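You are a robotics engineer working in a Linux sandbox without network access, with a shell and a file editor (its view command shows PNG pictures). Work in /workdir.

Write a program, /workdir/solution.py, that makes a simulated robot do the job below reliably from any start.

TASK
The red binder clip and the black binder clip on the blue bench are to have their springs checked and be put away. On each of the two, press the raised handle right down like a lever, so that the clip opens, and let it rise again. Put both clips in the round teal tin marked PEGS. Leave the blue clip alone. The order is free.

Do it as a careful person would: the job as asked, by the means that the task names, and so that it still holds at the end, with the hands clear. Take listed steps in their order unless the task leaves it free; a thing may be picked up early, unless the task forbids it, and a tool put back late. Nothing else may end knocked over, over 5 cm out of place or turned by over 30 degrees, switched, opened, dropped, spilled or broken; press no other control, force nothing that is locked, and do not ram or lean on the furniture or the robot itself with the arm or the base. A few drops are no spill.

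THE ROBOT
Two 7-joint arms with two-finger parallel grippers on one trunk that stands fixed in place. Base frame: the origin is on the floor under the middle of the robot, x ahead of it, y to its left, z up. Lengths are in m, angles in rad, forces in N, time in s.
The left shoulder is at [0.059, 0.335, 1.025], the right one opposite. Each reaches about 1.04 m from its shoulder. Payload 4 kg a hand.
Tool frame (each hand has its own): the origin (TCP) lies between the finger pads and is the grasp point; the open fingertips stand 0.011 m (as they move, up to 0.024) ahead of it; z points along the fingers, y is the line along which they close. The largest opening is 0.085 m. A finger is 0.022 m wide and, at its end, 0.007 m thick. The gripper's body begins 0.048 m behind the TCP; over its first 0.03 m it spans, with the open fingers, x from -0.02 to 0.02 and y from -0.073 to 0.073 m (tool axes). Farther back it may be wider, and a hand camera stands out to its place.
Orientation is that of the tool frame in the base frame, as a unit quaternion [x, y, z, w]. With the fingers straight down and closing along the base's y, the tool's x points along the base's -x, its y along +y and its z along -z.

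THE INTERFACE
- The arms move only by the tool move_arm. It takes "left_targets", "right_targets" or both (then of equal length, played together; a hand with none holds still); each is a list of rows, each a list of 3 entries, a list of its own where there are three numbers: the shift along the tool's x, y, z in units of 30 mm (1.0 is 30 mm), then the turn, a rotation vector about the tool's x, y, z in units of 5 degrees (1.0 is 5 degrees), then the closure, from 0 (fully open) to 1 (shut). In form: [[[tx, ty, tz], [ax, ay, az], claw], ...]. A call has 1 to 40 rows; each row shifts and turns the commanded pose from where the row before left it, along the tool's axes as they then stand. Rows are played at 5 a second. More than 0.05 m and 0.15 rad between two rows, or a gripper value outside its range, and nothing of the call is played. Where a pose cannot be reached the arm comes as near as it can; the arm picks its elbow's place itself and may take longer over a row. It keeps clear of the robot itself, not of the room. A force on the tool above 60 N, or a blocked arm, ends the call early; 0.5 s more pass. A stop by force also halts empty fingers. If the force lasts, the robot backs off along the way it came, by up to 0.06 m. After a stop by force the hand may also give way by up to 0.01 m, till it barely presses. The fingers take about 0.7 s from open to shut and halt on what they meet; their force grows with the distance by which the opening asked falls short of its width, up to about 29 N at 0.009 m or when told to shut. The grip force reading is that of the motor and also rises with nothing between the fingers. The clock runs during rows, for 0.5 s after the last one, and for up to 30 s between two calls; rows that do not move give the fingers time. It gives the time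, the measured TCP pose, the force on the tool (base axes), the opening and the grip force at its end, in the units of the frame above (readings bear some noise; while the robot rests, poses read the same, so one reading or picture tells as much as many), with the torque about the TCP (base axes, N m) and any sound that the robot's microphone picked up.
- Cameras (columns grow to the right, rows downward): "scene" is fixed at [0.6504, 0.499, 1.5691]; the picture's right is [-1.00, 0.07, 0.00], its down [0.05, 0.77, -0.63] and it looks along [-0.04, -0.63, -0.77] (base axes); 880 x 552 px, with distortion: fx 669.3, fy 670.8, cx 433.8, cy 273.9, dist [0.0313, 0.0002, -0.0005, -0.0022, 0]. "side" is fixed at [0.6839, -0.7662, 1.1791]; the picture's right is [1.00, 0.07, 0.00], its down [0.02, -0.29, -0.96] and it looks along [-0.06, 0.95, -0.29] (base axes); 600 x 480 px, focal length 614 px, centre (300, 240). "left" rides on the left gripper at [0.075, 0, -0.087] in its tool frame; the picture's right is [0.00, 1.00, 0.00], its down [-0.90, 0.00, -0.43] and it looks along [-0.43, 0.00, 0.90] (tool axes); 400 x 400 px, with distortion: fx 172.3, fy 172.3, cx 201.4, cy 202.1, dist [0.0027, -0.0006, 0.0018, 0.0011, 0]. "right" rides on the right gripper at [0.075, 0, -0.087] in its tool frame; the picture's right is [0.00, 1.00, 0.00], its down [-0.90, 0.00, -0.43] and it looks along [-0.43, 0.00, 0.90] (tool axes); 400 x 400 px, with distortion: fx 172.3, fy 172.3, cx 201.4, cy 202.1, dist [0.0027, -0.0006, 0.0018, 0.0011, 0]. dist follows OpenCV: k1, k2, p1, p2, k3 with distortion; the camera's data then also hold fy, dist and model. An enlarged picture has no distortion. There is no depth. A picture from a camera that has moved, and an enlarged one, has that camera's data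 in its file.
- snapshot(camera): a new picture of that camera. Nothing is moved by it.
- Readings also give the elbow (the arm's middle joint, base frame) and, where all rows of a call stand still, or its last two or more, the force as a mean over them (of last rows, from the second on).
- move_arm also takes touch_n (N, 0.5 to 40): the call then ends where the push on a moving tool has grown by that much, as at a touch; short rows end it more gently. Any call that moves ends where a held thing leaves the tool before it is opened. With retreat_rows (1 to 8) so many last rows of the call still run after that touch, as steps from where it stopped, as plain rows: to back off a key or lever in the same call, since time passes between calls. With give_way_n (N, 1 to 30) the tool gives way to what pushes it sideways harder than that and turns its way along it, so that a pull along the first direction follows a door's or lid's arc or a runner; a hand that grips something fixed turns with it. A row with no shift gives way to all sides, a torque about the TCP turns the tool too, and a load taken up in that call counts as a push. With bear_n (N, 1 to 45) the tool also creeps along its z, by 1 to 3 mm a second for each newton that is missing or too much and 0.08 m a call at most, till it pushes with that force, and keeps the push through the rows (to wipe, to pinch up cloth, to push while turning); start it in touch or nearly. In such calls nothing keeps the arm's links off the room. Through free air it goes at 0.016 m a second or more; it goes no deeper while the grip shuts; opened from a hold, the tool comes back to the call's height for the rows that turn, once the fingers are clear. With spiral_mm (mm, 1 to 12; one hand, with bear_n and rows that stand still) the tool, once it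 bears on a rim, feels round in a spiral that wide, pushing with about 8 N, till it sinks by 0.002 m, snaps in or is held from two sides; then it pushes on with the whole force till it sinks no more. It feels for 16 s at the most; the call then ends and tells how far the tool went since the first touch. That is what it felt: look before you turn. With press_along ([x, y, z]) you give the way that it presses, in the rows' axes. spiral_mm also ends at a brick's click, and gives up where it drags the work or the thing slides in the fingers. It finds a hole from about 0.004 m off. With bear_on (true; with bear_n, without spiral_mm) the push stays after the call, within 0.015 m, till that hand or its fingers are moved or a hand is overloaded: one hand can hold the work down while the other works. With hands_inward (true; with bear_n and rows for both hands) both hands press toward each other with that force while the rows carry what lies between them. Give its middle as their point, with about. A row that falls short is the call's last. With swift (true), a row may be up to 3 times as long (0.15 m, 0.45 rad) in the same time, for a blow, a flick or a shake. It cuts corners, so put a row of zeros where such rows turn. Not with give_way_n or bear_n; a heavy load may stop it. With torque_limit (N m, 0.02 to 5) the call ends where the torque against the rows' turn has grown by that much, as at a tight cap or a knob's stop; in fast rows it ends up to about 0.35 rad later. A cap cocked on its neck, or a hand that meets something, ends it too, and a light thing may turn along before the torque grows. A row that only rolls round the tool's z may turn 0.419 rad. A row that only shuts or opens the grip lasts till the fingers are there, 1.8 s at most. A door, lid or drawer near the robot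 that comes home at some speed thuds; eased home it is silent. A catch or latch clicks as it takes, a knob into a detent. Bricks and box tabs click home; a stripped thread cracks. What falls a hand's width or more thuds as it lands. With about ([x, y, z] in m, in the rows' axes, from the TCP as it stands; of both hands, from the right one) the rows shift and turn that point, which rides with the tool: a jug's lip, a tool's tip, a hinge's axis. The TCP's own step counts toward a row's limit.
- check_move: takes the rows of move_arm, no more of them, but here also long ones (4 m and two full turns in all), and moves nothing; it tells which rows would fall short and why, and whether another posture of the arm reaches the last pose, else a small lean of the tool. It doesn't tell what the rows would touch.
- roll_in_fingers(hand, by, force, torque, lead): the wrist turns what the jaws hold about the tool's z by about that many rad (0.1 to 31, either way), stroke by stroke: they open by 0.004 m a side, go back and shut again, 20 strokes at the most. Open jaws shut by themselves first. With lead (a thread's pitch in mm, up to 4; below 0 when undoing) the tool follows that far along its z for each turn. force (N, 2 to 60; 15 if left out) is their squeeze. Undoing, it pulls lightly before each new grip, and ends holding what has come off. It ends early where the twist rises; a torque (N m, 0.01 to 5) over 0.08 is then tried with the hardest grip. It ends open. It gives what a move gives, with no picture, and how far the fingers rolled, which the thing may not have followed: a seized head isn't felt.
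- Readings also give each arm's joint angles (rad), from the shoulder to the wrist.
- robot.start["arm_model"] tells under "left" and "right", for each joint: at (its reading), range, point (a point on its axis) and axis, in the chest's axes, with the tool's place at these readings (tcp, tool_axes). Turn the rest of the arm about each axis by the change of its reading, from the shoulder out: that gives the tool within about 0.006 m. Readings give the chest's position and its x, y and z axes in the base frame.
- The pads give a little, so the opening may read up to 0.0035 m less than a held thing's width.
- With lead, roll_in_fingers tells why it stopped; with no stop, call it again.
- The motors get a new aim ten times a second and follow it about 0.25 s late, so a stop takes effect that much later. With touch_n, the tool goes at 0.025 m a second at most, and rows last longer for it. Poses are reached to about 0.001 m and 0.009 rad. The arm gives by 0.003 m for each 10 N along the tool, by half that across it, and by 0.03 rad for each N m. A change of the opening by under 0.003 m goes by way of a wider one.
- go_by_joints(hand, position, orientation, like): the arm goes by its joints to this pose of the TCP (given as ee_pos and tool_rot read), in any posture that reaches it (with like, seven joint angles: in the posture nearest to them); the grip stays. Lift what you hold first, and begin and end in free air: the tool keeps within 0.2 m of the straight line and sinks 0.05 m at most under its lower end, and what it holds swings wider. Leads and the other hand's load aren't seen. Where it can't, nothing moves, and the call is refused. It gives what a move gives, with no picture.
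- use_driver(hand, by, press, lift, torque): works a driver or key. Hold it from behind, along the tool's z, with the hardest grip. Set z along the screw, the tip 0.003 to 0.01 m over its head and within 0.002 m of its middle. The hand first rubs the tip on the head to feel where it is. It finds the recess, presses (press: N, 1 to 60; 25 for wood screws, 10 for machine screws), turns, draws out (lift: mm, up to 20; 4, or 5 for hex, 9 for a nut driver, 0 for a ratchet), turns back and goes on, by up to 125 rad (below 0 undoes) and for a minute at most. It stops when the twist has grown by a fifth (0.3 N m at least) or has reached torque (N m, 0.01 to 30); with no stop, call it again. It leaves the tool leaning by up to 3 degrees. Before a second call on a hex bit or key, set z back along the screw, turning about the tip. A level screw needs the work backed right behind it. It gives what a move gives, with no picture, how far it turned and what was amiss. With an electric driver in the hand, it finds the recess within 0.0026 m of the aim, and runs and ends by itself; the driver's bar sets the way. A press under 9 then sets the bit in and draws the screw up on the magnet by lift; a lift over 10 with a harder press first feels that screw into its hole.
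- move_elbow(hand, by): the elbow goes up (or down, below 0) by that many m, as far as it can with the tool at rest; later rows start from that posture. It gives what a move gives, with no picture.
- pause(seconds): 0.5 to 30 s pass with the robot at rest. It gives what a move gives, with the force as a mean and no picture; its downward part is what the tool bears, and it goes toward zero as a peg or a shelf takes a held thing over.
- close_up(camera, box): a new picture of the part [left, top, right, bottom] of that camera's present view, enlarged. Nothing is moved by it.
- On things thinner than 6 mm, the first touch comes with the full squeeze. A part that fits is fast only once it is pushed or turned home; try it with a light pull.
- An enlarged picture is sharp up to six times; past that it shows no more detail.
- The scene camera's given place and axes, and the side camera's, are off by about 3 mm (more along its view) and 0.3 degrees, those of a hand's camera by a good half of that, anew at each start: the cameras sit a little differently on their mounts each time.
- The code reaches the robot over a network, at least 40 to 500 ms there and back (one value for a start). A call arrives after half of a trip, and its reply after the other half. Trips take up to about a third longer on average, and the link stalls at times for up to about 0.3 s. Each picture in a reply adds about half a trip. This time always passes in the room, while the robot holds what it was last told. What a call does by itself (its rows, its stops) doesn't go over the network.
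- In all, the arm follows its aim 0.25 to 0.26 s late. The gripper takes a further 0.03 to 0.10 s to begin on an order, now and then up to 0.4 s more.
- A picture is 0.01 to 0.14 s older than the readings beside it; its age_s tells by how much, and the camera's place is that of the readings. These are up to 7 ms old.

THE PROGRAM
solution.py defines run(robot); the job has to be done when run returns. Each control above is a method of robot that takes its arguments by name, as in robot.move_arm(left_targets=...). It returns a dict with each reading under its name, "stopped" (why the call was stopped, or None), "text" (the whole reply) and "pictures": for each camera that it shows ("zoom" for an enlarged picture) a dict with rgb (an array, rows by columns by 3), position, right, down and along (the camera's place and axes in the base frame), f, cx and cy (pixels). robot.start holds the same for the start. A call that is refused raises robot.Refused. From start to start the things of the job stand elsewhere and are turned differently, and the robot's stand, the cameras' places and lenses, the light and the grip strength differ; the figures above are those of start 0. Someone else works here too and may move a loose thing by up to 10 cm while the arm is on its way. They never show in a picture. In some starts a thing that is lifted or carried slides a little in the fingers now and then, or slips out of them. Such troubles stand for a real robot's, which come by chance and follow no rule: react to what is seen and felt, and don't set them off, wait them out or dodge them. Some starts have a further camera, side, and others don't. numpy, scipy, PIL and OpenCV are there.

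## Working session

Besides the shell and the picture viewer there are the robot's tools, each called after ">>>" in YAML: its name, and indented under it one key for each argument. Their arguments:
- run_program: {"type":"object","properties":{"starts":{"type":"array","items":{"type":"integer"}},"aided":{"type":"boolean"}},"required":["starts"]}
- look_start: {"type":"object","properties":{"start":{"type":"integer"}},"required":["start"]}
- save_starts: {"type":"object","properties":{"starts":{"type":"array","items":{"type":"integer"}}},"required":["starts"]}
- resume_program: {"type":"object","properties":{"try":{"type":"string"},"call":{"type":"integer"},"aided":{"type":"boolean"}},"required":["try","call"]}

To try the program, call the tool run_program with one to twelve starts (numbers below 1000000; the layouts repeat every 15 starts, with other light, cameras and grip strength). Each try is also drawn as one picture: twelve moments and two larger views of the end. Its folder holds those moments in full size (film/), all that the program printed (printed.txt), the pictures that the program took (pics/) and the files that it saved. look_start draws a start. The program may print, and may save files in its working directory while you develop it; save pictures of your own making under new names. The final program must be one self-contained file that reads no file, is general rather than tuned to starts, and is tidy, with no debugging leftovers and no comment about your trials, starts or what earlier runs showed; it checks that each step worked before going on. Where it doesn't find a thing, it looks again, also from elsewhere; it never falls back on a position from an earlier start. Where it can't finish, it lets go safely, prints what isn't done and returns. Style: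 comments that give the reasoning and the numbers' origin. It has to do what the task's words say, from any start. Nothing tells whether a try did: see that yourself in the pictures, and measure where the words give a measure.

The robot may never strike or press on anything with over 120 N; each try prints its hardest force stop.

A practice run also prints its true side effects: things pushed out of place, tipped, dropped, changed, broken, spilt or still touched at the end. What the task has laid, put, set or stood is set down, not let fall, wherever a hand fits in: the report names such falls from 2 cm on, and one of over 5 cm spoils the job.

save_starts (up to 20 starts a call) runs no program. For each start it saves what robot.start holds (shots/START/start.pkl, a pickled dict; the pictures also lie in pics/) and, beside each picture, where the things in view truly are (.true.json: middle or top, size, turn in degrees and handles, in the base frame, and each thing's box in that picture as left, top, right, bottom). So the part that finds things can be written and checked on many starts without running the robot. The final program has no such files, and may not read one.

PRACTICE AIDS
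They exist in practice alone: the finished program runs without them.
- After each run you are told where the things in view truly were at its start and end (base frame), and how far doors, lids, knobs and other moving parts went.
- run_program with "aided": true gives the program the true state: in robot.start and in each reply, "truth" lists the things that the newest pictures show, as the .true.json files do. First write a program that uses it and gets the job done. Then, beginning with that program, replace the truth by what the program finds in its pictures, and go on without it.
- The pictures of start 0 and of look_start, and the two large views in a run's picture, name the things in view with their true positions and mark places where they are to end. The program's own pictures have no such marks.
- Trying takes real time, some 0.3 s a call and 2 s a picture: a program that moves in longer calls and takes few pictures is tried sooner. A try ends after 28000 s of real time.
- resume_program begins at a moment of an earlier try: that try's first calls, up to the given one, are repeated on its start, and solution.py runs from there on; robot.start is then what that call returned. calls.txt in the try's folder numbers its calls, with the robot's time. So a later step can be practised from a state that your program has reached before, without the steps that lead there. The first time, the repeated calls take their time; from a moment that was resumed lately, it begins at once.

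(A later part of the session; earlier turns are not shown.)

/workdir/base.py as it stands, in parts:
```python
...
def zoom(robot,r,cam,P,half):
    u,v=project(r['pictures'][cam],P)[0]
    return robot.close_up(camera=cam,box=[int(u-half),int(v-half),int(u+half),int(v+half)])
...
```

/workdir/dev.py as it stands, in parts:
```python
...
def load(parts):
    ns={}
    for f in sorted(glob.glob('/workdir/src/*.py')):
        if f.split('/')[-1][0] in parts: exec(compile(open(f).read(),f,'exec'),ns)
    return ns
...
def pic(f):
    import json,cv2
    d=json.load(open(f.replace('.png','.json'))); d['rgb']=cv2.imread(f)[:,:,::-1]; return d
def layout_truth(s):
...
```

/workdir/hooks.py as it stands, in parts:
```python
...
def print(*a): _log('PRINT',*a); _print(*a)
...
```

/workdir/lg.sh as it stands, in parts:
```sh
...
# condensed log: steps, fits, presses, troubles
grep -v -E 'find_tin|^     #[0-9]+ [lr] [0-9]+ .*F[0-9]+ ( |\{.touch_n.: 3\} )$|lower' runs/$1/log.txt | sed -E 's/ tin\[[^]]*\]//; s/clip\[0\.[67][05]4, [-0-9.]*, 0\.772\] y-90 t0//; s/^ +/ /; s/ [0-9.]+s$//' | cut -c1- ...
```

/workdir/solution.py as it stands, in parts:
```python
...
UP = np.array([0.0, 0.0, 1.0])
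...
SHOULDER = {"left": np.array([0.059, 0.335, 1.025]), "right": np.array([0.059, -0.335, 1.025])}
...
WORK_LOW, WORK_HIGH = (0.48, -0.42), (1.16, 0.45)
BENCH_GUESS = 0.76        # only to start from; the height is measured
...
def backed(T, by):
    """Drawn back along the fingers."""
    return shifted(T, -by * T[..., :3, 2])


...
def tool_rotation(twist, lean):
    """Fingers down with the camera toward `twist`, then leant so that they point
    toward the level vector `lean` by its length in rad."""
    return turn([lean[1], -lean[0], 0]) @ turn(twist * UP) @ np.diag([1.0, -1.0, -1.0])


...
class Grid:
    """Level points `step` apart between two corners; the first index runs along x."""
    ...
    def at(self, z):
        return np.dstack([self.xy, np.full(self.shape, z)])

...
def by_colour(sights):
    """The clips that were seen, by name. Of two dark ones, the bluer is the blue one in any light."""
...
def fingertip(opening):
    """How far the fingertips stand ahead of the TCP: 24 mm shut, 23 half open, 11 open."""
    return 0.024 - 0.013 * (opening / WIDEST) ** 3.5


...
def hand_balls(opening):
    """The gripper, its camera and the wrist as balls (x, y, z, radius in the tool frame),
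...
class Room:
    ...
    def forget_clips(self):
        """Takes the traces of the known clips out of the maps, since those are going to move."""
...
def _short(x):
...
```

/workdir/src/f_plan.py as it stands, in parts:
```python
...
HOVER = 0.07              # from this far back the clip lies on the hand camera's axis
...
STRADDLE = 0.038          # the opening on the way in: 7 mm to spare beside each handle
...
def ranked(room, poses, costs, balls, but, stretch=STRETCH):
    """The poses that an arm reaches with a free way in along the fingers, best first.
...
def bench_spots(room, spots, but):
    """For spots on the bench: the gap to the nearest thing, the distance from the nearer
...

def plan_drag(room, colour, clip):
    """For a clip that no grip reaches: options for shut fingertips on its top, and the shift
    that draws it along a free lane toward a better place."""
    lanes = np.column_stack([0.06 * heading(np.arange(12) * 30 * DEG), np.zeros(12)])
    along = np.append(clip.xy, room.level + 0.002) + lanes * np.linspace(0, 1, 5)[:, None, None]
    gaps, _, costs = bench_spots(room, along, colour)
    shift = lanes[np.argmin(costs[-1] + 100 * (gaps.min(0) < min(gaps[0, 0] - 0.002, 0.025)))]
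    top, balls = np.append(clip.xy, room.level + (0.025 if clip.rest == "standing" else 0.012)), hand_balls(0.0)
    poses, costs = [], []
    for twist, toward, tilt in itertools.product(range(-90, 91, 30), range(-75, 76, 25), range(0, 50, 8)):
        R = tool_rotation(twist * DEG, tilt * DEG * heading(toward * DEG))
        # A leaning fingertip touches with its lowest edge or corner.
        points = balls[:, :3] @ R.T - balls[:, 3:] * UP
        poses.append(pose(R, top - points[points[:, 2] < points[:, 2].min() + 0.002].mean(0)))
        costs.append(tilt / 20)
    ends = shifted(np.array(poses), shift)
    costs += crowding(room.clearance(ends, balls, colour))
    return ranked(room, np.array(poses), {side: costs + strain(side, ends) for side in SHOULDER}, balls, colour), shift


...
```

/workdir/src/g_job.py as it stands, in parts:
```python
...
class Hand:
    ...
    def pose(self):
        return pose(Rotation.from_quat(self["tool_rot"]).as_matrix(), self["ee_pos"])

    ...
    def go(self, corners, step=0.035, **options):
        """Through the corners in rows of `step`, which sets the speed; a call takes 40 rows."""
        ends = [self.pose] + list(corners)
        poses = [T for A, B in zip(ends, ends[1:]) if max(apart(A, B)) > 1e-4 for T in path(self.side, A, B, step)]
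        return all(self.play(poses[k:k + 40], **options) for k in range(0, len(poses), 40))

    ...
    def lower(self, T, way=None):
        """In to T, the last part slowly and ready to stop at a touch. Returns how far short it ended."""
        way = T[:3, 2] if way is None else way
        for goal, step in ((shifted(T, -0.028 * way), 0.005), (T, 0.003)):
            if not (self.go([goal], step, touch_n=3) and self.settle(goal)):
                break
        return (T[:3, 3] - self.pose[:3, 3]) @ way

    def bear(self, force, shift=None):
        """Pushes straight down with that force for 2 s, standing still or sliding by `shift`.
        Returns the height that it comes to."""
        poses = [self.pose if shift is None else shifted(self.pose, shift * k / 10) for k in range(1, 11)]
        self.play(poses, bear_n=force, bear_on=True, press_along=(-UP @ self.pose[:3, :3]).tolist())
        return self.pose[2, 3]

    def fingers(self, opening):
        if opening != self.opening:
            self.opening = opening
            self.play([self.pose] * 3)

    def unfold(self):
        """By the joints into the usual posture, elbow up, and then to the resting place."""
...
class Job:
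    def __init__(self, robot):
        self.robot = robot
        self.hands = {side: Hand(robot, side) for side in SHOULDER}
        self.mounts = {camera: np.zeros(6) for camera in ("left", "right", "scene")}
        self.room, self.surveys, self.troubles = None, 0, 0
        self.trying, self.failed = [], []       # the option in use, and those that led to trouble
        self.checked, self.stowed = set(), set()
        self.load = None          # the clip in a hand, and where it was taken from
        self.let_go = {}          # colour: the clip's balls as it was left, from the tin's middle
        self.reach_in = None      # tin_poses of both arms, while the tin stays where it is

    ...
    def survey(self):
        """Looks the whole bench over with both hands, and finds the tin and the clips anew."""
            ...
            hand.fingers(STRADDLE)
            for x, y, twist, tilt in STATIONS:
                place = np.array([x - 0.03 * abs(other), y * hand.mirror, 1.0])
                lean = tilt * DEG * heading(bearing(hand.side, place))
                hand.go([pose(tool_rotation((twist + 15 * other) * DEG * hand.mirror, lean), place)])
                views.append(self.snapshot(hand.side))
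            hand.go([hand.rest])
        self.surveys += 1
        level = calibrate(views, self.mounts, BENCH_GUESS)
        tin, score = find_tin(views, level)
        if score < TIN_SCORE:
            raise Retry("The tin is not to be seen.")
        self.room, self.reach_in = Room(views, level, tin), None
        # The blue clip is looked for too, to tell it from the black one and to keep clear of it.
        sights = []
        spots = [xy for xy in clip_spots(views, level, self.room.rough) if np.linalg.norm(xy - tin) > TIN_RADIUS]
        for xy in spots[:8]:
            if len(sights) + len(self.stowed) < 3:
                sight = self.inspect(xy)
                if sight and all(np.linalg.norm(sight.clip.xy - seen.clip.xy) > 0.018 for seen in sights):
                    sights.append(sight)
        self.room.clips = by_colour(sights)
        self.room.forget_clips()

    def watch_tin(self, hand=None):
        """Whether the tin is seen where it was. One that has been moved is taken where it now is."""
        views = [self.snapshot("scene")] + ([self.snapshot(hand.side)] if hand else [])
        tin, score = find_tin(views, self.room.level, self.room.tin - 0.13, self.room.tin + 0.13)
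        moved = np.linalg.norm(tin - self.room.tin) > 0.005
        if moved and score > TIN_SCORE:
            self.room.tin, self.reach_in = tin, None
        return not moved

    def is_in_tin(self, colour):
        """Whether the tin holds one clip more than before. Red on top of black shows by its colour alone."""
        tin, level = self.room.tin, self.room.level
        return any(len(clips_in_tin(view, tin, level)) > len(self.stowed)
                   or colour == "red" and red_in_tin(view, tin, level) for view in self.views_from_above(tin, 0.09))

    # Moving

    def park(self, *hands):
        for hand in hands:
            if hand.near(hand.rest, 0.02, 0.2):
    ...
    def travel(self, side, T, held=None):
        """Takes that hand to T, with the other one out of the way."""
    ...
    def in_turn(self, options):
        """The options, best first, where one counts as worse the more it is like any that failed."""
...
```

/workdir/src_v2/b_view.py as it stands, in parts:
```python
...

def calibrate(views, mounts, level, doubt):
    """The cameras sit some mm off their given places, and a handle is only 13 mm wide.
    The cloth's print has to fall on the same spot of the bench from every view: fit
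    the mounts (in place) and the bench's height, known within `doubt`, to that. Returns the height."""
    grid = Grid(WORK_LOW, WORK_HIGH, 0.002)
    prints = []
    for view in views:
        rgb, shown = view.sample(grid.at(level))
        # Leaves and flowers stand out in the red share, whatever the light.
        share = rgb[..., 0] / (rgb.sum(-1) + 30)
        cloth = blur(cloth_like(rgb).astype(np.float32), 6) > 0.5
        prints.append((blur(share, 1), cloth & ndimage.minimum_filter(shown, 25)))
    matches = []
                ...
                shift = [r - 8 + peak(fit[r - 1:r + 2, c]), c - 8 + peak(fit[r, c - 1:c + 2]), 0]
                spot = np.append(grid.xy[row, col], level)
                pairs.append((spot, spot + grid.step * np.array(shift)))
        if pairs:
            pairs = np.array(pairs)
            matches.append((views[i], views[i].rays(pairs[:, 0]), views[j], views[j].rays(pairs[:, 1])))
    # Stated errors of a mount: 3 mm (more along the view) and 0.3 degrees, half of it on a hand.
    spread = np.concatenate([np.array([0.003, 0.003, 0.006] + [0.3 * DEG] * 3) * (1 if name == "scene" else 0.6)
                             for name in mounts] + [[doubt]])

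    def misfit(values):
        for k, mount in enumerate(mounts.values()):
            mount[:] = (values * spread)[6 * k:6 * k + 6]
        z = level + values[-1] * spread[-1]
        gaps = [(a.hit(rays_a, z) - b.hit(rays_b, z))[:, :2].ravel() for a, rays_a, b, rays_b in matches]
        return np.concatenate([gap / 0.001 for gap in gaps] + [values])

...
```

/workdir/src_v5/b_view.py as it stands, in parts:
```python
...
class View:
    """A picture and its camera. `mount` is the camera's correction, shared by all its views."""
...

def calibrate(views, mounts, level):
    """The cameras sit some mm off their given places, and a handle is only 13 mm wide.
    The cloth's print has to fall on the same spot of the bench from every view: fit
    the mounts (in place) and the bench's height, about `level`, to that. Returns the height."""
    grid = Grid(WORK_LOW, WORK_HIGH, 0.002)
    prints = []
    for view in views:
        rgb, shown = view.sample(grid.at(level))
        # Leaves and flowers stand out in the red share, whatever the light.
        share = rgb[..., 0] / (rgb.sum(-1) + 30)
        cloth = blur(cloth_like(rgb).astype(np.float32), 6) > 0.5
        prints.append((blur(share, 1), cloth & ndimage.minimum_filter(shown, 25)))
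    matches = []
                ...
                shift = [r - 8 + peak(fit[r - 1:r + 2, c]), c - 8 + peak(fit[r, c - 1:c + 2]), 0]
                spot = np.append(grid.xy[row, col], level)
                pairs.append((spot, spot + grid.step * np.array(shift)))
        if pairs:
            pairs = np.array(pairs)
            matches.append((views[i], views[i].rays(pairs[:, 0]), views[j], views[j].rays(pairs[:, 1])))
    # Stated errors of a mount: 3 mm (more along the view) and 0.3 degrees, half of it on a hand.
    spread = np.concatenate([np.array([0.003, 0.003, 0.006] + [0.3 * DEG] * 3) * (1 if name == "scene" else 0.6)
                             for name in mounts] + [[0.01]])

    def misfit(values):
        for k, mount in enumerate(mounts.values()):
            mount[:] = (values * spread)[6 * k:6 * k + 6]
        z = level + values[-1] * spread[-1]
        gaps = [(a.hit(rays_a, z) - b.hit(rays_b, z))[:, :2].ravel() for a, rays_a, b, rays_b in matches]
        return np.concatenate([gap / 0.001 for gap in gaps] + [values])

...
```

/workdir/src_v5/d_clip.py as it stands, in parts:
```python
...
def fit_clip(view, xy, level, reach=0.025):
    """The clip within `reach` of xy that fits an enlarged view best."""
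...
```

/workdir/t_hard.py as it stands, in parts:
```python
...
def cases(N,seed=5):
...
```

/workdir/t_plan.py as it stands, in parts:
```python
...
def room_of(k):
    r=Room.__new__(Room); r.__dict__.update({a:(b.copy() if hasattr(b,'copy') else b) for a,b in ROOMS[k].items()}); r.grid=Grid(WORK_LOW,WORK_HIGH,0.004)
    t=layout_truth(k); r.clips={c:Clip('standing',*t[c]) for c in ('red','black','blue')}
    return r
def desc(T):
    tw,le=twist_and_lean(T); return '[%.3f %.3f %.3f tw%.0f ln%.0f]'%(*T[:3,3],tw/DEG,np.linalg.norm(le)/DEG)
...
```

```bash
cd /workdir && grep -v -E 'find_tin' runs/029_start117/log.txt | sed -E 's/ tin\[[^]]*\]//; s/clip\[0\.[67][05]4, [-0-9.]*, 0\.772\] y-90 t0//; s/^ +/ /; s/ [0-9.]+s$//; s/\{.touch_n.: 3\}//' | cut -c1-160 | head -170
```

```text
>> survey ()
 calibrate () = 0.7630
 #43 zoom  clip[0.898, 0.061, 0.772] y-174 t0 clip[0.894, -0.158, 0.772] y103 t0 
 fit_clip () = (0.6111 standing(0.8927,-0.1508,105) -0.2078 0.0567)
 #45 zoom  clip[0.898, 0.061, 0.772] y-174 t0 clip[0.894, -0.158, 0.772] y103 t0 
 fit_clip () = (0.6490 standing(0.6978,-0.0574,-92) -0.1628 0.2264)
 #49 zoom  clip[0.898, 0.061, 0.772] y-174 t0 clip[0.894, -0.158, 0.772] y103 t0 
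 fit_clip () = (0.6634 standing(0.8898,0.0641,-175) 0.5393 0.0586)
>> lay (black dict)
 plan_laying () = (opt(7.5 right [0.8887 -0.1715 0.7961 tw103 ln26,-4]) lying(0.7200,-0.1500,60))
 #52 r 19 [0.8579 -0.1681 0.8571 tw103 ln25,-4] w37.8 F1  
 #53 zoom  clip[0.898, 0.061, 0.772] y-174 t0 clip[0.894, -0.158, 0.772] y103 t0 
 fit_clip () = (0.6968 standing(0.8960,-0.1497,104) -0.1506 0.0610)
 #54 r 9 [0.8786 -0.1663 0.8211 tw102 ln26,-4] w37.8 F1  
 #55 r 1 [0.8799 -0.1680 0.8216 tw102 ln26,-4] w37.8 F1  
 #56 r 10 [0.8931 -0.1708 0.7961 tw102 ln26,-4] w37.8 F1  
 lower ([0.8918 -0.1704 0.7961 tw102 ln26,-4]) = -0.00064
 #57 r 3 [0.8923 -0.1702 0.7964 tw102 ln26,-4] w16.1 F0  
 #58 r 3 [0.8923 -0.1702 0.7965 tw102 ln26,-4] w38.2 F1  
 #59 r 5 [0.8618 -0.1644 0.8604 tw102 ln26,-4] w38.2 F1  
PRINT The grip on the black clip missed.
>> lay (black dict)
 plan_laying () = (opt(8.1 right [0.8931 -0.1741 0.7952 tw104 ln23,6]) lying(0.7200,-0.1500,60))
 #62 r 20 [0.8667 -0.1841 0.8593 tw104 ln23,6] w38.2 F1  
 #63 zoom  clip[0.898, 0.061, 0.772] y-174 t0 clip[0.896, -0.16, 0.772] y126 t14 
 fit_clip () = (0.6422 standing(0.8957,-0.1538,122) -0.0775 0.0604)
>> lay (black dict)
 plan_laying () = (opt(7.8 right [0.8956 -0.1711 0.7965 tw-62 ln30,-5]) lying(0.7500,-0.1500,90))
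 #65 r 27 [0.8600 -0.1639 0.8567 tw-62 ln30,-5] w38.2 F1  
 #66 zoom  clip[0.898, 0.061, 0.772] y-174 t0 clip[0.896, -0.16, 0.772] y126 t14 
 fit_clip () = (0.6184 standing(0.8931,-0.1528,121) -0.1537 0.0604)
 #67 r 9 [0.8784 -0.1682 0.8189 tw-63 ln30,-6] w38.2 F1  
 #68 r 1 [0.8788 -0.1668 0.8212 tw-63 ln30,-6] w38.2 F0  
 #69 r 10 [0.8927 -0.1704 0.7960 tw-64 ln30,-5] w38.2 F1  
 lower ([0.8927 -0.1702 0.7965 tw-63 ln30,-6]) = -0.00042
 #70 r 3 [0.8926 -0.1702 0.7961 tw-64 ln30,-6] w15.9 F1  
 #71 r 3 [0.8927 -0.1702 0.7962 tw-64 ln30,-6] w38.4 F1  
 #72 r 5 [0.8577 -0.1626 0.8568 tw-63 ln30,-6] w38.4 F1  
PRINT The grip on the black clip missed.
>> survey ()
 calibrate () = 0.7641
 #111 zoom  clip[0.898, 0.061, 0.772] y-174 t0 clip[0.896, -0.162, 0.772] y152 t14 
 fit_clip () = (0.6044 standing(0.8916,-0.1569,150) -0.1186 0.0623)
 #114 zoom  clip[0.898, 0.061, 0.772] y-174 t0 clip[0.896, -0.162, 0.772] y152 t14 
 fit_clip () = (0.6027 standing(0.8888,0.0644,-173) 0.5549 0.0540)
 #117 zoom  clip[0.898, 0.061, 0.772] y-174 t0 clip[0.896, -0.162, 0.772] y152 t14 
 fit_clip () = (0.5889 standing(0.6973,-0.0538,-92) -0.2203 0.2213)
 #120 zoom  clip[0.898, 0.061, 0.772] y-174 t0 clip[0.896, -0.162, 0.772] y152 t14 
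 fit_clip () = (0.5869 standing(0.6974,-0.0552,-92) -0.1820 0.2037)
>> lay (black dict)
 plan_laying () = (opt(3.3 right [0.9002 -0.1664 0.7949 tw-33 ln32,-6]) lying(0.7200,-0.1500,90))
 #123 r 13 [0.8636 -0.1604 0.8550 tw-33 ln31,-6] w38.4 F1  
 #124 zoom  clip[0.898, 0.061, 0.772] y-174 t0 clip[0.896, -0.162, 0.772] y152 t14 
 fit_clip () = (0.6097 standing(0.8928,-0.1561,149) -0.0972 0.0671)
 #125 r 9 [0.8873 -0.1616 0.8171 tw-34 ln32,-6] w38.4 F1  
 #126 r 1 [0.8866 -0.1633 0.8188 tw-34 ln32,-6] w38.4 F1  
 #127 r 10 [0.9023 -0.1649 0.7949 tw-34 ln31,-6] w38.4 F2  
 lower ([0.9013 -0.1657 0.7949 tw-34 ln32,-6]) = -0.00039
 #128 r 3 [0.9033 -0.1645 0.7990 tw-34 ln32,-6] w16.4 F4  
 #129 r 3 [0.9020 -0.1651 0.7949 tw-34 ln31,-6] w38.3 F1  
 #130 r 5 [0.8633 -0.1595 0.8547 tw-34 ln32,-6] w38.3 F1  
PRINT The grip on the black clip missed.
>> lay (black dict)
 plan_laying () = (opt(3.2 right [0.8986 -0.1595 0.7960 tw-31 ln34,-20]) lying(0.7050,0.1200,240))
 #133 r 13 [0.8613 -0.1344 0.8479 tw-31 ln34,-20] w38.3 F1  
 #134 zoom  clip[0.898, 0.061, 0.772] y-174 t0 clip[0.899, -0.149, 0.772] y146 t90 
 fit_clip () = (0.6849 lying(0.8909,-0.1454,147) -0.2271 0.0372)
>> lay (black dict)
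 plan_laying () = (opt(3.5 right [0.9009 -0.1551 0.7995 tw143 ln31,-7]) lying(0.7200,-0.1500,120))
 #136 r 28 [0.8626 -0.1483 0.8591 tw144 ln31,-8] w38.3 F1  
 #137 zoom  clip[0.898, 0.061, 0.772] y-174 t0 clip[0.899, -0.149, 0.772] y146 t90 
 fit_clip () = (0.7161 lying(0.8932,-0.1439,146) -0.1261 0.0480)
 #138 r 9 [0.8891 -0.1498 0.8230 tw143 ln31,-8] w38.3 F1  
 #139 r 10 [0.9038 -0.1541 0.7995 tw143 ln31,-8] w38.3 F1  
 lower ([0.9031 -0.1537 0.7995 tw143 ln31,-8]) = -0.00035
 #140 r 3 [0.9037 -0.1538 0.7994 tw143 ln32,-8] w16.6 F1  
 #141 r 3 [0.8927 -0.1505 0.8167 tw144 ln31,-7] w16.6 F1  
 #142 r 9 [0.7301 -0.1591 0.8273 tw120 ln15,-27] w16.6 F1  
 #143 r 1 [0.7310 -0.1608 0.8276 tw120 ln15,-26] w16.6 F1  
 #144 r 10 [0.7293 -0.1611 0.7999 tw120 ln16,-26] w16.6 F1  
 lower ([0.7302 -0.1605 0.7998 tw120 ln15,-26] [-0. -0. -1.]) = 0.00012
 #145 r 3 [0.7293 -0.1611 0.8000 tw120 ln15,-26] w23.9 F1  
 #146 r 10 [0.7114 -0.1305 0.8614 tw120 ln16,-26] w23.9 F0  
 #147 r 3 [0.7115 -0.1308 0.8610 tw120 ln16,-26] w38.0 F1  
>> press (black opt(0.1 right [0.7309 -0.1689 0.8127 tw30 ln-2,3]))
 #149 r 19 [0.7335 -0.1732 0.8824 tw30 ln-2,4] w38.0 F1  
 #150 zoom  clip[0.898, 0.061, 0.772] y-174 t0 clip[0.722, -0.158, 0.772] y125 t90 
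 fit_clip () = (0.7187 lying(0.7190,-0.1542,126) -0.1458 0.0389)
 #151 r 3 [0.7334 -0.1729 0.8824 tw30 ln-2,4] w0.3 F1  
 #152 r 8 [0.7311 -0.1722 0.8450 tw36 ln-2,3] w0.3 F0  
 #153 r 10 [0.7332 -0.1717 0.8191 tw36 ln-2,3] w0.3 F1  
 #154 r 1 [0.7316 -0.1714 0.8183 tw36 ln-2,3] w0.3 F1  
 lower ([0.7318 -0.1719 0.8177 tw36 ln-2,3] [-0. -0. -1.]) = 0.00056
 #155 r 10 [0.7318 -0.1716 0.8088 tw36 ln-2,3] w0.3 F5 {'bear_n': 5} 
 #156 r 10 [0.7378 -0.1762 0.7980 tw36 ln-1,3] w0.3 F25 {'bear_n': 26}  heard: thud
 #157 r 10 [0.7330 -0.1701 0.8089 tw36 ln-2,3] w0.3 F5 {'bear_n': 5} 
 #158 r 6 [0.7324 -0.1715 0.8200 tw36 ln-2,3] w0.3 F1  
 #159 r 5 [0.7341 -0.1766 0.8821 tw36 ln-2,3] w0.3 F1  
 #160 r 3 [0.7341 -0.1766 0.8823 tw36 ln-2,3] w38.0 F1  
>> stow (black opt(0.7 right [0.7314 -0.1714 0.8038 tw-54 ln0,0]))
 #162 r 14 [0.7311 -0.1709 0.8743 tw-54 ln-0,0] w38.0 F0  
 #163 zoom  clip[0.898, 0.061, 0.772] y-174 t0 clip[0.722, -0.157, 0.772] y126 t90 
 fit_clip () = (0.6843 lying(0.7173,-0.1523,126) -0.2435 0.0430)
 #164 r 9 [0.7295 -0.1700 0.8314 tw-54 ln-0,-0] w38.0 F1  
 #165 r 10 [0.7296 -0.1695 0.8040 tw-54 ln0,0] w38.0 F1  
 lower ([0.7296 -0.1695 0.8038 tw-54 ln0,0]) = 0.00017
 #166 r 3 [0.7296 -0.1693 0.8042 tw-54 ln0,0] w16.5 F1  
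 #167 r 3 [0.7306 -0.1692 0.8236 tw-54 ln0,-0] w16.5 F1  
 #169 r 23 [0.9620 -0.0403 0.8875 tw18 ln46,15] w16.5 F1  
 #172 r 8 [0.9634 -0.0385 0.8523 tw18 ln46,15] w16.5 F1  
 #173 r 2 [0.9647 -0.0395 0.8477 tw18 ln45,15] w16.5 F1  
 #174 r 10 [0.9630 -0.0399 0.8194 tw18 ln46,15] w16.5 F0  
 lower ([0.9636 -0.0396 0.8206 tw18 ln46,15] [-0. -0. -1.]) = -0.0012
 #175 r 3 [0.9630 -0.0399 0.8195 tw18 ln46,15] w24.4 F0  
 #176 r 11 [0.9626 -0.0408 0.8910 tw18 ln46,15] w24.4 F1  
 #177 r 3 [0.9624 -0.0402 0.8907 tw18 ln46,15] w38.4 F1  
 #181 zoom  clip[0.898, 0.061, 0.772] y-174 t0 clip[0.98, -0.037, 0.776] y-168 t90 
 fit_clip () = (0.4665 lying(0.9732,-0.0367,-168) -0.1667 0.0366)
 fit_clip () = (0.3367 standing(0.9613,-0.0348,161) -0.1851 0.0323)
 fit_clip () = (0.2918 standing(0.9122,-0.0809,147) -0.0916 -0.0240)
 fit_clip () = (0.3259 standing(0.9752,-0.0486,180) -0.1936 0.0302)
 clips_in_tin () = (lying(0.9732,-0.0367,-168))
>> lay (red dict)
 plan_laying () = (opt(1.9 left [0.8955 0.0652 0.7960 tw7 ln40,5]) lying(0.6900,0.1200,210))
 #183 l 8 [0.8518 0.0611 0.8492 tw7 ln40,5] w38.5 F1  
 #184 zoom  clip[0.898, 0.061, 0.772] y-174 t0 clip[0.98, -0.037, 0.776] y-168 t90 
 fit_clip () = (0.6702 standing(0.8884,0.0635,-174) 0.5410 0.0613)
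 #185 l 9 [0.8761 0.0640 0.8180 tw6 ln40,4] w38.5 F1  
 #186 l 1 [0.8767 0.0629 0.8182 tw5 ln40,4] w38.5 F1  
 #187 l 10 [0.8963 0.0643 0.7950 tw6 ln40,4] w38.5 F0  
 #188 l 1 [0.8945 0.0641 0.7969 tw5 ln40,4] w38.5 F2  
 lower ([0.8951 0.0641 0.7960 tw6 ln40,4]) = 0.0011
 #189 l 3 [0.8951 0.0641 0.7978 tw6 ln40,4] w19.6 F2  
 #190 l 3 [0.8815 0.0620 0.8085 tw6 ln40,4] w16.2 F0  
PRINT The clip slipped out of the fingers.
>> put_back ()
 #191 l 3 [0.8817 0.0620 0.8087 tw5 ln40,4] w34.0 F1  
 #192 l 10 [0.8370 0.0586 0.8639 tw5 ln40,4] w34.0 F1  
 #193 l 3 [0.8371 0.0587 0.8640 tw6 ln40,3] w38.1 F1  
>> survey ()
 calibrate () = 0.7611
 #232 zoom  clip[0.891, 0.059, 0.772] y-174 t0 clip[0.98, -0.037, 0.776] y-168 t90 
 fit_clip () = (0.6588 standing(0.8835,0.0617,-175) 0.4517 0.0488)
 #235 zoom  clip[0.891, 0.059, 0.772] y-174 t0 clip[0.98, -0.037, 0.776] y-168 t90 
 fit_clip () = (0.6613 standing(0.6994,-0.0564,-92) -0.1513 0.2047)
>> lay (red dict)
 plan_laying () = (opt(2.2 left [0.8950 0.0648 0.7930 tw7 ln30,-3]) lying(0.7050,0.0750,60))
 #238 l 14 [0.8609 0.0710 0.8514 tw7 ln30,-3] w38.1 F1  
 #239 zoom  clip[0.891, 0.059, 0.772] y-174 t0 clip[0.98, -0.037, 0.776] y-168 t90 
 fit_clip () = (0.7057 standing(0.8841,0.0621,-176) 0.5057 0.0612)
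 #240 l 9 [0.8817 0.0661 0.8175 tw6 ln30,-3] w38.1 F1  
 #241 l 10 [0.8954 0.0632 0.7939 tw6 ln31,-3] w38.1 F1  
 #242 l 1 [0.8955 0.0651 0.7937 tw6 ln30,-3] w38.1 F1  
 lower ([0.8956 0.0650 0.7930 tw6 ln30,-3]) = 0.00068
 #243 l 3 [0.8956 0.0651 0.7940 tw6 ln30,-3] w20.0 F2  
 #244 l 3 [0.8846 0.0660 0.8089 tw6 ln30,-3] w20.0 F1  
 #245 l 28 [0.6930 0.0741 0.8225 tw-127 ln12,-56] w19.6 F1  
 #246 l 1 [0.6915 0.0721 0.8241 tw-127 ln12,-56] w19.6 F1  
 #247 l 10 [0.6921 0.0727 0.7946 tw-127 ln11,-55] w19.6 F1  
 lower ([0.6920 0.0729 0.7950 tw-127 ln12,-56] [-0. -0. -1.]) = -0.00043
 #248 l 3 [0.6922 0.0732 0.7946 tw-127 ln11,-55] w34.2 F1  
 #249 l 13 [0.6781 0.0468 0.8479 tw-127 ln11,-55] w34.2 F1  
 #250 l 3 [0.6782 0.0468 0.8480 tw-127 ln11,-55] w38.5 F1  
>> press (red opt(0.0 left [0.6941 0.0561 0.8097 tw-30 ln2,3]))
 #252 l 23 [0.6911 0.0514 0.8793 tw-30 ln2,3] w38.5 F2  
 #253 zoom  clip[0.699, 0.068, 0.764] y64 t90 clip[0.98, -0.037, 0.776] y-168 t90 
 fit_clip () = (0.6662 lying(0.7005,0.0741,65) 0.4536 0.0170)
 #254 l 3 [0.6910 0.0515 0.8792 tw-30 ln2,4] w0.0 F1  
 #255 l 8 [0.6920 0.0540 0.8418 tw-24 ln1,3] w0.0 F0  
 #256 l 10 [0.6917 0.0538 0.8156 tw-25 ln2,4] w0.0 F1  
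```

```bash
cd /workdir && for f in runs/*/log.txt; do grep -H -m1 -o 'calibrate () = [0-9.]*' $f; done | sed -E 's#runs/##; s#/log.txt:calibrate \(\) =##' | awk '{printf "%s %.1f; ", $1, ($2-0.76)*1000} END{print ""}'; python3 - <<'EOF'
import pickle,glob
print([round((pickle.load(open(f,'rb'))[0]-0.76)*1000,1) for f in sorted(glob.glob('/workdir/runs/010_*/cal.pkl'))])
EOF
cat t_cal.py; grep -n 'level' src/g_job.py | wc -l
```

```text
012_start16 0.4; 013_start18 0.1; 013_start22 1.6; 013_start27 -1.0; 013_start29 0.5; 014_start30 0.5; 014_start32 0.6; 014_start33 -1.4; 014_start34 1.9; 014_start35 0.2; 014_start36 -1.4; 014_start37 -1.5; 014_start38 2.3; 014_start39 0.1; 014_start40 0.8; 014_start41 1.5; 014_start43 -0.5; 019_start44 -1.5; 019_start46 -0.7; 019_start48 -0.1; 019_start50 2.8; 019_start52 0.7; 019_start57 0.1; 020_start45 -1.6; 020_start53 -0.5; 020_start56 1.3; 022_start100 1.5; 022_start101 2.3; 022_start102 0.4; 022_start103 0.2; 022_start104 0.7; 022_start105 -1.1; 022_start106 0.7; 022_start107 2.0; 025_start108 -1.1; 025_start109 1.2; 025_start110 -1.3; 025_start111 -1.4; 025_start112 3.6; 025_start113 -0.4; 025_start114 -1.8; 025_start115 -0.5; 025_start116 1.8; 026_start60 -1.1; 026_start64 0.2; 026_start70 -0.7; 027_start62 1.8; 027_start66 -2.1; 027_start68 -1.9; 027_start69 -0.1; 029_start117 3.0; 
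[np.float64(1.2), np.float64(-0.9), np.float64(2.2), np.float64(0.5), np.float64(3.3), np.float64(-0.1), np.float64(-1.1), np.float64(-0.6)]
from dev import *
globals().update(load('ab'))
out={}
for s,D in datasets():
    mounts={k:np.zeros(6) for k in ('left','right','scene')}
    views=[View('scene',D['start']['scene'],mounts['scene'])]+[View(side,p,mounts[side]) for k,(side,T,p) in enumerate(D['survey']) if k in (0,1,2,3,6,7,8,9)]
    t=time.time(); z=calibrate(views,mounts,0.76)
    print(s,'z %.4f'%z,'t %.1f'%(time.time()-t),*[f"{k[0]} {np.round(m[:3]*1000,1)} {np.round(m[3:]/DEG,2)}" for k,m in mounts.items()])
    out[s]=(z,mounts)
pickle.dump(out,open('cal.pkl','wb'))
17
```

```bash
cd /workdir && cat runs/028_start117/pics/067_zoom.json; echo; ls runs/028_start117/pics | head -20; grep -n "touch" r1.txt r2.txt | head -5; grep -l "bench" exp*.py
```

```text
{"position": [0.8083, -0.0907, 0.9199], "right": [0.891, 0.2174, 0.3987], "down": [-0.0311, -0.8467, 0.5312], "along": [0.453, -0.4857, -0.7476], "f": 643.5, "cx": 199.9, "cy": 320.4, "age_s": 0.118}
000_left.json
000_left.png
000_right.json
000_right.png
000_scene.json
000_scene.png
000_side.json
000_side.png
007_scene.json
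007_scene.png
010_left.json
010_left.png
013_left.json
013_left.png
015_left.json
015_left.png
017_left.json
017_left.png
020_left.json
020_left.png
exp3.py
```

```bash
cd /workdir && python3 - <<'EOF'
def sub(f,a,b):
    s=open(f).read(); assert s.count(a)==1,(f,a,s.count(a)); open(f,'w').write(s.replace(a,b))
sub('src/b_view.py','''def calibrate(views, mounts, level):
    """The cameras sit some mm off their given places, and a handle is only 13 mm wide.
    The cloth's print has to fall on the same spot of the bench from every view: fit
    the mounts (in place) and the bench's height, about `level`, to that. Returns the height."""
''','''def calibrate(views, mounts, level, doubt):
    """The cameras sit some mm off their given places, and a handle is only 13 mm wide.
    The cloth's print has to fall on the same spot of the bench from every view: fit the mounts
    (in place) and the bench's height, `level` give or take `doubt`, to that. Returns the height."""
''')
sub('src/b_view.py','for name in mounts] + [[0.01]])','for name in mounts] + [[doubt]])')
EOF
cat > t_lvl.py <<'EOF'
from dev import *
import re,os
ns=load('abcd'); globals().update(ns)
for d in sorted(glob.glob('runs/02[259]_start*')):
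    s=int(d.split('start')[1]); t=layout_truth(s); L=open(d+'/log.txt').read().split('\n')
    zooms=sorted(glob.glob(d+'/pics/*zoom.png')); k=-1; want=None; cases=[]; seen=set()
    for l in L:
        m=re.match(r'>> lay \((\w+)',l)
        if m: colour=m[1]
        m=re.search(r'plan_laying \(\) = \(opt\(\S+ (\w+)',l)
        if m and colour not in seen: want=m[1]; seen.add(colour)
        if re.match(r'\s+#\d+ zoom',l):
            k+=1
            if want: cases.append((colour,want,zooms[k])); want=None
    fs=[f for f in sorted(glob.glob(d+'/pics/*.png')) if '/000_' not in f]
    n=[k for k,f in enumerate(fs) if 'zoom' in f][0]
    mounts={k:np.zeros(6) for k in ('left','right','scene')}
    views=[View(c,pic(f),mounts[c]) for f in fs[:n] for c in [f.split('_')[-1][:-4]]]
    out=[]
    for doubt in (0.01,0.0002):
        for m in mounts.values(): m[:]=0
        z=calibrate(views,mounts,0.76,doubt); o='z%+.1f'%(1000*z-760)
        for colour,side,f in cases:
            r=fit_clip(View(side,pic(f),mounts[side]),t[colour][0],z)
            o+=' %s %.2f (%+.1f %+.1f)'%(side[0],r.score,*(1000*(r.clip.xy-t[colour][0])))
        out.append(o)
    print(s,' | '.join(out),flush=True)
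EOF
timeout 570 python3 t_lvl.py
```

```text
100 z+1.5 r 0.62 (-0.2 -2.8) l 0.71 (-2.0 -0.2) | z+1.3 r 0.62 (-0.3 -2.9) l 0.71 (-1.9 -0.2)
101 z+2.3 r 0.70 (+1.6 -0.9) l 0.57 (-1.4 +1.3) | z+2.1 r 0.70 (+1.6 -0.7) l 0.57 (-1.5 +1.3)
102 z+0.4 r 0.73 (+1.6 -0.4) l 0.70 (+0.6 -0.8) | z+0.2 r 0.74 (+1.8 -0.4) l 0.70 (+0.7 -0.8)
103 z+0.2 r 0.69 (-1.2 +0.4) l 0.60 (-1.0 -0.7) | z+0.1 r 0.69 (-1.2 +0.3) l 0.60 (-1.0 -0.7)
104 z+0.7 r 0.68 (-2.8 +1.2) r 0.77 (-2.5 -1.4) | z+0.5 r 0.68 (-2.8 +1.2) r 0.77 (-2.4 -1.4)
105 z-1.1 l 0.71 (-1.1 -0.4) l 0.73 (-0.6 +0.1) | z-0.9 l 0.71 (-1.2 -0.4) l 0.73 (-0.6 +0.1)
106 z+0.7 r 0.71 (+1.3 -3.2) l 0.64 (-0.1 -1.5) | z+0.5 r 0.71 (+1.3 -3.2) l 0.64 (-0.3 -1.5)
107 z+2.0 l 0.77 (-0.2 +0.5) l 0.73 (-2.4 -2.4) | z+1.8 l 0.77 (-0.3 +0.4) l 0.73 (-2.2 -2.4)
108 z-1.1 r 0.74 (-1.8 -0.9) l 0.75 (-0.7 -0.6) | z-0.9 r 0.74 (-1.7 -0.8) l 0.75 (-0.6 -0.8)
109 z+1.2 r 0.74 (+2.6 -0.4) r 0.76 (-0.1 -2.2) | z+0.9 r 0.74 (+2.6 -0.4) r 0.76 (-0.0 -2.2)
110 z-1.3 r 0.67 (-1.6 +2.9) r 0.73 (-2.3 -0.8) | z-1.0 r 0.67 (-1.6 +2.9) r 0.73 (-2.3 -0.8)
111 z-1.4 r 0.66 (-1.8 +0.5) r 0.67 (+1.2 -1.9) | z-1.1 r 0.66 (-1.8 +0.6) r 0.67 (+1.1 -2.2)
112 z+3.6 l 0.78 (-2.0 +0.1) l 0.67 (+0.6 +0.4) | z+3.3 l 0.78 (-2.0 +0.1) l 0.67 (+0.1 +1.1)
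113 z-0.4 r 0.74 (+2.0 -0.5) l 0.57 (-4.2 -0.9) | z-0.2 r 0.76 (+1.8 -0.3) l 0.57 (-4.2 -1.0)
114 z-1.8 r 0.71 (+2.5 -0.6) r 0.63 (-0.4 +0.4) | z-1.5 r 0.72 (+2.4 -0.5) r 0.63 (-0.6 +0.2)
115 z-0.5 r 0.74 (+0.4 -2.2) l 0.75 (-1.5 -1.0) | z-0.3 r 0.74 (+0.4 -2.2) l 0.75 (-1.4 -0.9)
116 z+1.8 r 0.65 (+0.9 -3.3) l 0.70 (+0.7 -1.5) | z+1.3 r 0.64 (+0.9 -3.2) l 0.70 (+0.6 -1.5)
117 z+3.0 r 0.69 (+0.4 +1.1) l 0.67 (-2.5 -0.2) | z+2.8 r 0.69 (+0.6 +1.1) l 0.66 (-1.9 -0.2)
```

```bash
cd /workdir && sed -i 's/for doubt in (0.01,0.0002)/for doubt in (0.01,0)/' t_lvl.py && sed -i "s/        out.append(o)/        out.append(o+' L%s R%s'%(np.round(1000*mounts['left'][:3]).astype(int),np.round(1000*mounts['right'][:3]).astype(int)))/" t_lvl.py && timeout 570 python3 t_lvl.py
```

```text
100 z+1.5 r 0.62 (-0.2 -2.8) l 0.71 (-2.0 -0.2) L[ 2 -1 -1] R[ 1  2 -2] | z+0.0 r 0.62 (-0.3 -2.9) l 0.71 (-1.6 +0.1) L[ 2 -2  0] R[ 1  2 -1]
101 z+2.3 r 0.70 (+1.6 -0.9) l 0.57 (-1.4 +1.3) L[ 0  2 -6] R[ 1  1 -3] | z+0.0 r 0.69 (+1.7 -0.2) l 0.57 (-1.5 +1.8) L[-1  1 -4] R[ 1  0 -1]
102 z+0.4 r 0.73 (+1.6 -0.4) l 0.70 (+0.6 -0.8) L[ 1  0 -1] R[ 1  1 -1] | z+0.0 r 0.74 (+1.8 -0.3) l 0.70 (+0.7 -0.8) L[ 1  0 -1] R[ 1  1 -1]
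103 z+0.2 r 0.69 (-1.2 +0.4) l 0.60 (-1.0 -0.7) L[-1 -1  0] R[1 1 0] | z+0.0 r 0.69 (-1.2 +0.3) l 0.60 (-1.0 -0.7) L[-1 -2  0] R[1 1 0]
104 z+0.7 r 0.68 (-2.8 +1.2) r 0.77 (-2.5 -1.4) L[ 0  1 -1] R[ 1  2 -1] | z+0.0 r 0.68 (-2.8 +1.2) r 0.77 (-2.5 -2.0) L[0 0 0] R[1 2 0]
105 z-1.1 l 0.71 (-1.1 -0.4) l 0.73 (-0.6 +0.1) L[ 0 -2 -2] R[2 2 0] | z+0.0 l 0.71 (-1.7 -0.6) l 0.72 (-0.6 +0.0) L[ 0 -1 -2] R[ 2  2 -1]
106 z+0.7 r 0.71 (+1.3 -3.2) l 0.64 (-0.1 -1.5) L[ 0  1 -1] R[2 3 1] | z+0.0 r 0.71 (+1.2 -3.2) l 0.64 (+0.0 -1.2) L[0 1 0] R[2 2 1]
107 z+2.0 l 0.77 (-0.2 +0.5) l 0.73 (-2.4 -2.4) L[0 2 0] R[ 0  1 -3] | z+0.0 l 0.77 (+0.1 +0.1) l 0.73 (-1.5 -2.4) L[0 1 2] R[ 0  0 -2]
108 z-1.1 r 0.74 (-1.8 -0.9) l 0.75 (-0.7 -0.6) L[ 0  1 -2] R[ 1 -1 -1] | z+0.0 r 0.74 (-2.1 -1.0) l 0.75 (-0.7 -1.0) L[ 0  1 -3] R[ 0  0 -2]
109 z+1.2 r 0.74 (+2.6 -0.4) r 0.76 (-0.1 -2.2) L[ 0  2 -1] R[ 1  2 -1] | z+0.0 r 0.74 (+2.5 -0.0) r 0.75 (-0.7 -1.9) L[0 1 0] R[1 2 0]
110 z-1.3 r 0.67 (-1.6 +2.9) r 0.73 (-2.3 -0.8) L[1 1 2] R[2 0 0] | z+0.0 r 0.68 (-1.7 +2.2) r 0.73 (-2.6 -0.8) L[1 2 1] R[ 1  1 -1]
111 z-1.4 r 0.66 (-1.8 +0.5) r 0.67 (+1.2 -1.9) L[1 2 3] R[-1  0 -4] | z+0.0 r 0.66 (-1.8 +0.6) r 0.67 (+0.7 -3.0) L[1 3 2] R[-1  0 -5]
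112 z+3.6 l 0.78 (-2.0 +0.1) l 0.67 (+0.6 +0.4) L[-1  3 -3] R[ 1  4 -1] | z+0.0 l 0.79 (-1.5 -0.0) l 0.67 (+0.9 +1.6) L[-1  2 -1] R[1 3 2]
113 z-0.4 r 0.74 (+2.0 -0.5) l 0.57 (-4.2 -0.9) L[ 0  2 -2] R[-1  0 -2] | z+0.0 r 0.76 (+1.8 -0.3) l 0.57 (-4.1 -1.0) L[ 0  3 -2] R[-1  0 -2]
114 z-1.8 r 0.71 (+2.5 -0.6) r 0.63 (-0.4 +0.4) L[0 0 1] R[1 1 4] | z+0.0 r 0.71 (+2.2 -0.5) r 0.63 (-1.3 -0.4) L[0 1 0] R[1 2 2]
115 z-0.5 r 0.74 (+0.4 -2.2) l 0.75 (-1.5 -1.0) L[ 1  1 -1] R[1 0 3] | z+0.0 r 0.74 (-0.0 -2.4) l 0.75 (-1.3 -0.7) L[ 1  1 -1] R[1 0 2]
116 z+1.8 r 0.65 (+0.9 -3.3) l 0.70 (+0.7 -1.5) L[ 3  1 -1] R[-1  5 -1] | z+0.0 r 0.65 (+1.0 -2.9) l 0.70 (+0.5 -1.4) L[3 0 0] R[-1  4  0]
117 z+3.0 r 0.69 (+0.4 +1.1) l 0.67 (-2.5 -0.2) L[1 3 0] R[ 2  2 -2] | z+0.0 r 0.70 (+2.1 +0.8) l 0.66 (-0.5 -0.2) L[1 2 3] R[2 0 1]
```

```bash
cd /workdir && python3 - <<'EOF'
def sub(f,a,b):
    s=open(f).read(); assert s.count(a)==1,(f,a,s.count(a)); open(f,'w').write(s.replace(a,b))
sub('src/f_plan.py','''def plan_drag(room, colour, clip):
''','''def bench_touches(room):
    """Options for shut, upright fingertips on one of the barest spots of the bench."""
    spots = Grid(WORK_LOW, WORK_HIGH, 0.015).at(room.level + 0.002).reshape(-1, 3)
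    costs = bench_spots(room, spots, None)[2]
    best = np.argsort(costs)[:40]
    poses = pose(tool_rotation(0, (0, 0)), spots[best] + (fingertip(0) - 0.002) * UP)
    return ranked(room, poses, dict.fromkeys(SHOULDER, costs[best]), hand_balls(0.0), None)


def plan_drag(room, colour, clip):
''')
sub('src/g_job.py','''        self.room, self.surveys, self.troubles = None, 0, 0
''','''        self.room, self.surveys, self.troubles = None, 0, 0
        self.bench = (BENCH_GUESS, 0.01)        # its height, and the doubt in that till it has been felt
''')
sub('src/g_job.py','''        level = calibrate(views, self.mounts, BENCH_GUESS)
''','''        level = calibrate(views, self.mounts, *self.bench)
''')
sub('src/g_job.py','''        self.room.clips = by_colour(sights)
        self.room.forget_clips()
''','''        self.room.clips = by_colour(sights)
        self.room.forget_clips()
        if self.bench[1] and self.feel_bench():
            self.room.level = calibrate(views, self.mounts, *self.bench)

    def feel_bench(self):
        """Pictures give the bench's height only to 4 mm, and a leaning grip has less than that
        to spare, so the fingertips touch it lightly. Returns whether that worked."""
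        options = self.in_turn(bench_touches(self.room))
        if not options:
            return False
        self.trying, (_, side, T) = options[:1], options[0]
        hand = self.travel(side, backed(T, HOVER))
        hand.fingers(0.0)
        felt = hand.bear(4) - fingertip(0) if hand.lower(backed(T, 0.007)) < 0.003 else np.inf
        hand.go([backed(T, HOVER)], 0.01)
        hand.fingers(STRADDLE)
        # Farther off than the pictures can be, it was not the bench.
        if abs(felt - self.room.level) < 0.007:
            self.bench = (felt, 0.0)
        return not self.bench[1]
''')
EOF
cat > faults4.py <<'EOF'


# ---- development: only the survey and the touch, then more touches
def _do(s):
    for hand in s.hands.values(): hand.unfold()
    s.survey(); print('felt',s.bench)
    for k in range(2):
        s.failed+=s.trying*3; s.feel_bench(); print('felt',s.bench,_short(s.trying))
    s.park(*s.hands.values())
Job.do=_do
EOF
./build.sh; cat faults4.py >> solution.py; python3 - <<'EOF'
from t_plan import *
for k in range(15):
    r=room_of(k); t=time.time(); o=bench_touches(r); print(k,len(o),o[0].side,'%.1f'%o[0].cost,desc(o[0].pose),'gap %.3f'%bench_spots(r,np.append(o[0].pose[:2,3],r.level+0.002)[None],None)[0][0],'%.2fs'%(time.time()-t))
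EOF
```

```text
1501 solution.py
0 49 left 0.1 [0.600 0.180 0.785 tw0 ln0] gap 0.082 0.04s
1 47 right 0.1 [0.720 -0.105 0.784 tw0 ln0] gap 0.086 0.02s
2 43 left 0.1 [0.675 0.165 0.785 tw0 ln0] gap 0.082 0.02s
3 42 left 0.1 [0.675 0.165 0.783 tw0 ln0] gap 0.081 0.02s
4 59 left 0.1 [0.720 0.105 0.786 tw0 ln0] gap 0.081 0.03s
5 45 left 0.1 [0.645 0.165 0.784 tw0 ln0] gap 0.080 0.02s
6 42 left 0.1 [0.660 0.180 0.783 tw0 ln0] gap 0.080 0.02s
7 43 left 0.0 [0.615 0.225 0.786 tw0 ln0] gap 0.082 0.02s
8 47 left 0.4 [0.630 0.105 0.785 tw0 ln0] gap 0.073 0.02s
9 43 left 0.1 [0.675 0.165 0.784 tw0 ln0] gap 0.082 0.02s
10 43 left 0.1 [0.675 0.165 0.787 tw0 ln0] gap 0.082 0.02s
11 43 left 0.1 [0.645 0.180 0.784 tw0 ln0] gap 0.080 0.02s
12 40 left 0.1 [0.675 0.150 0.783 tw0 ln0] gap 0.083 0.02s
13 59 left 0.1 [0.720 0.105 0.783 tw0 ln0] gap 0.089 0.02s
14 41 left 0.1 [0.690 0.135 0.783 tw0 ln0] gap 0.083 0.01s
```

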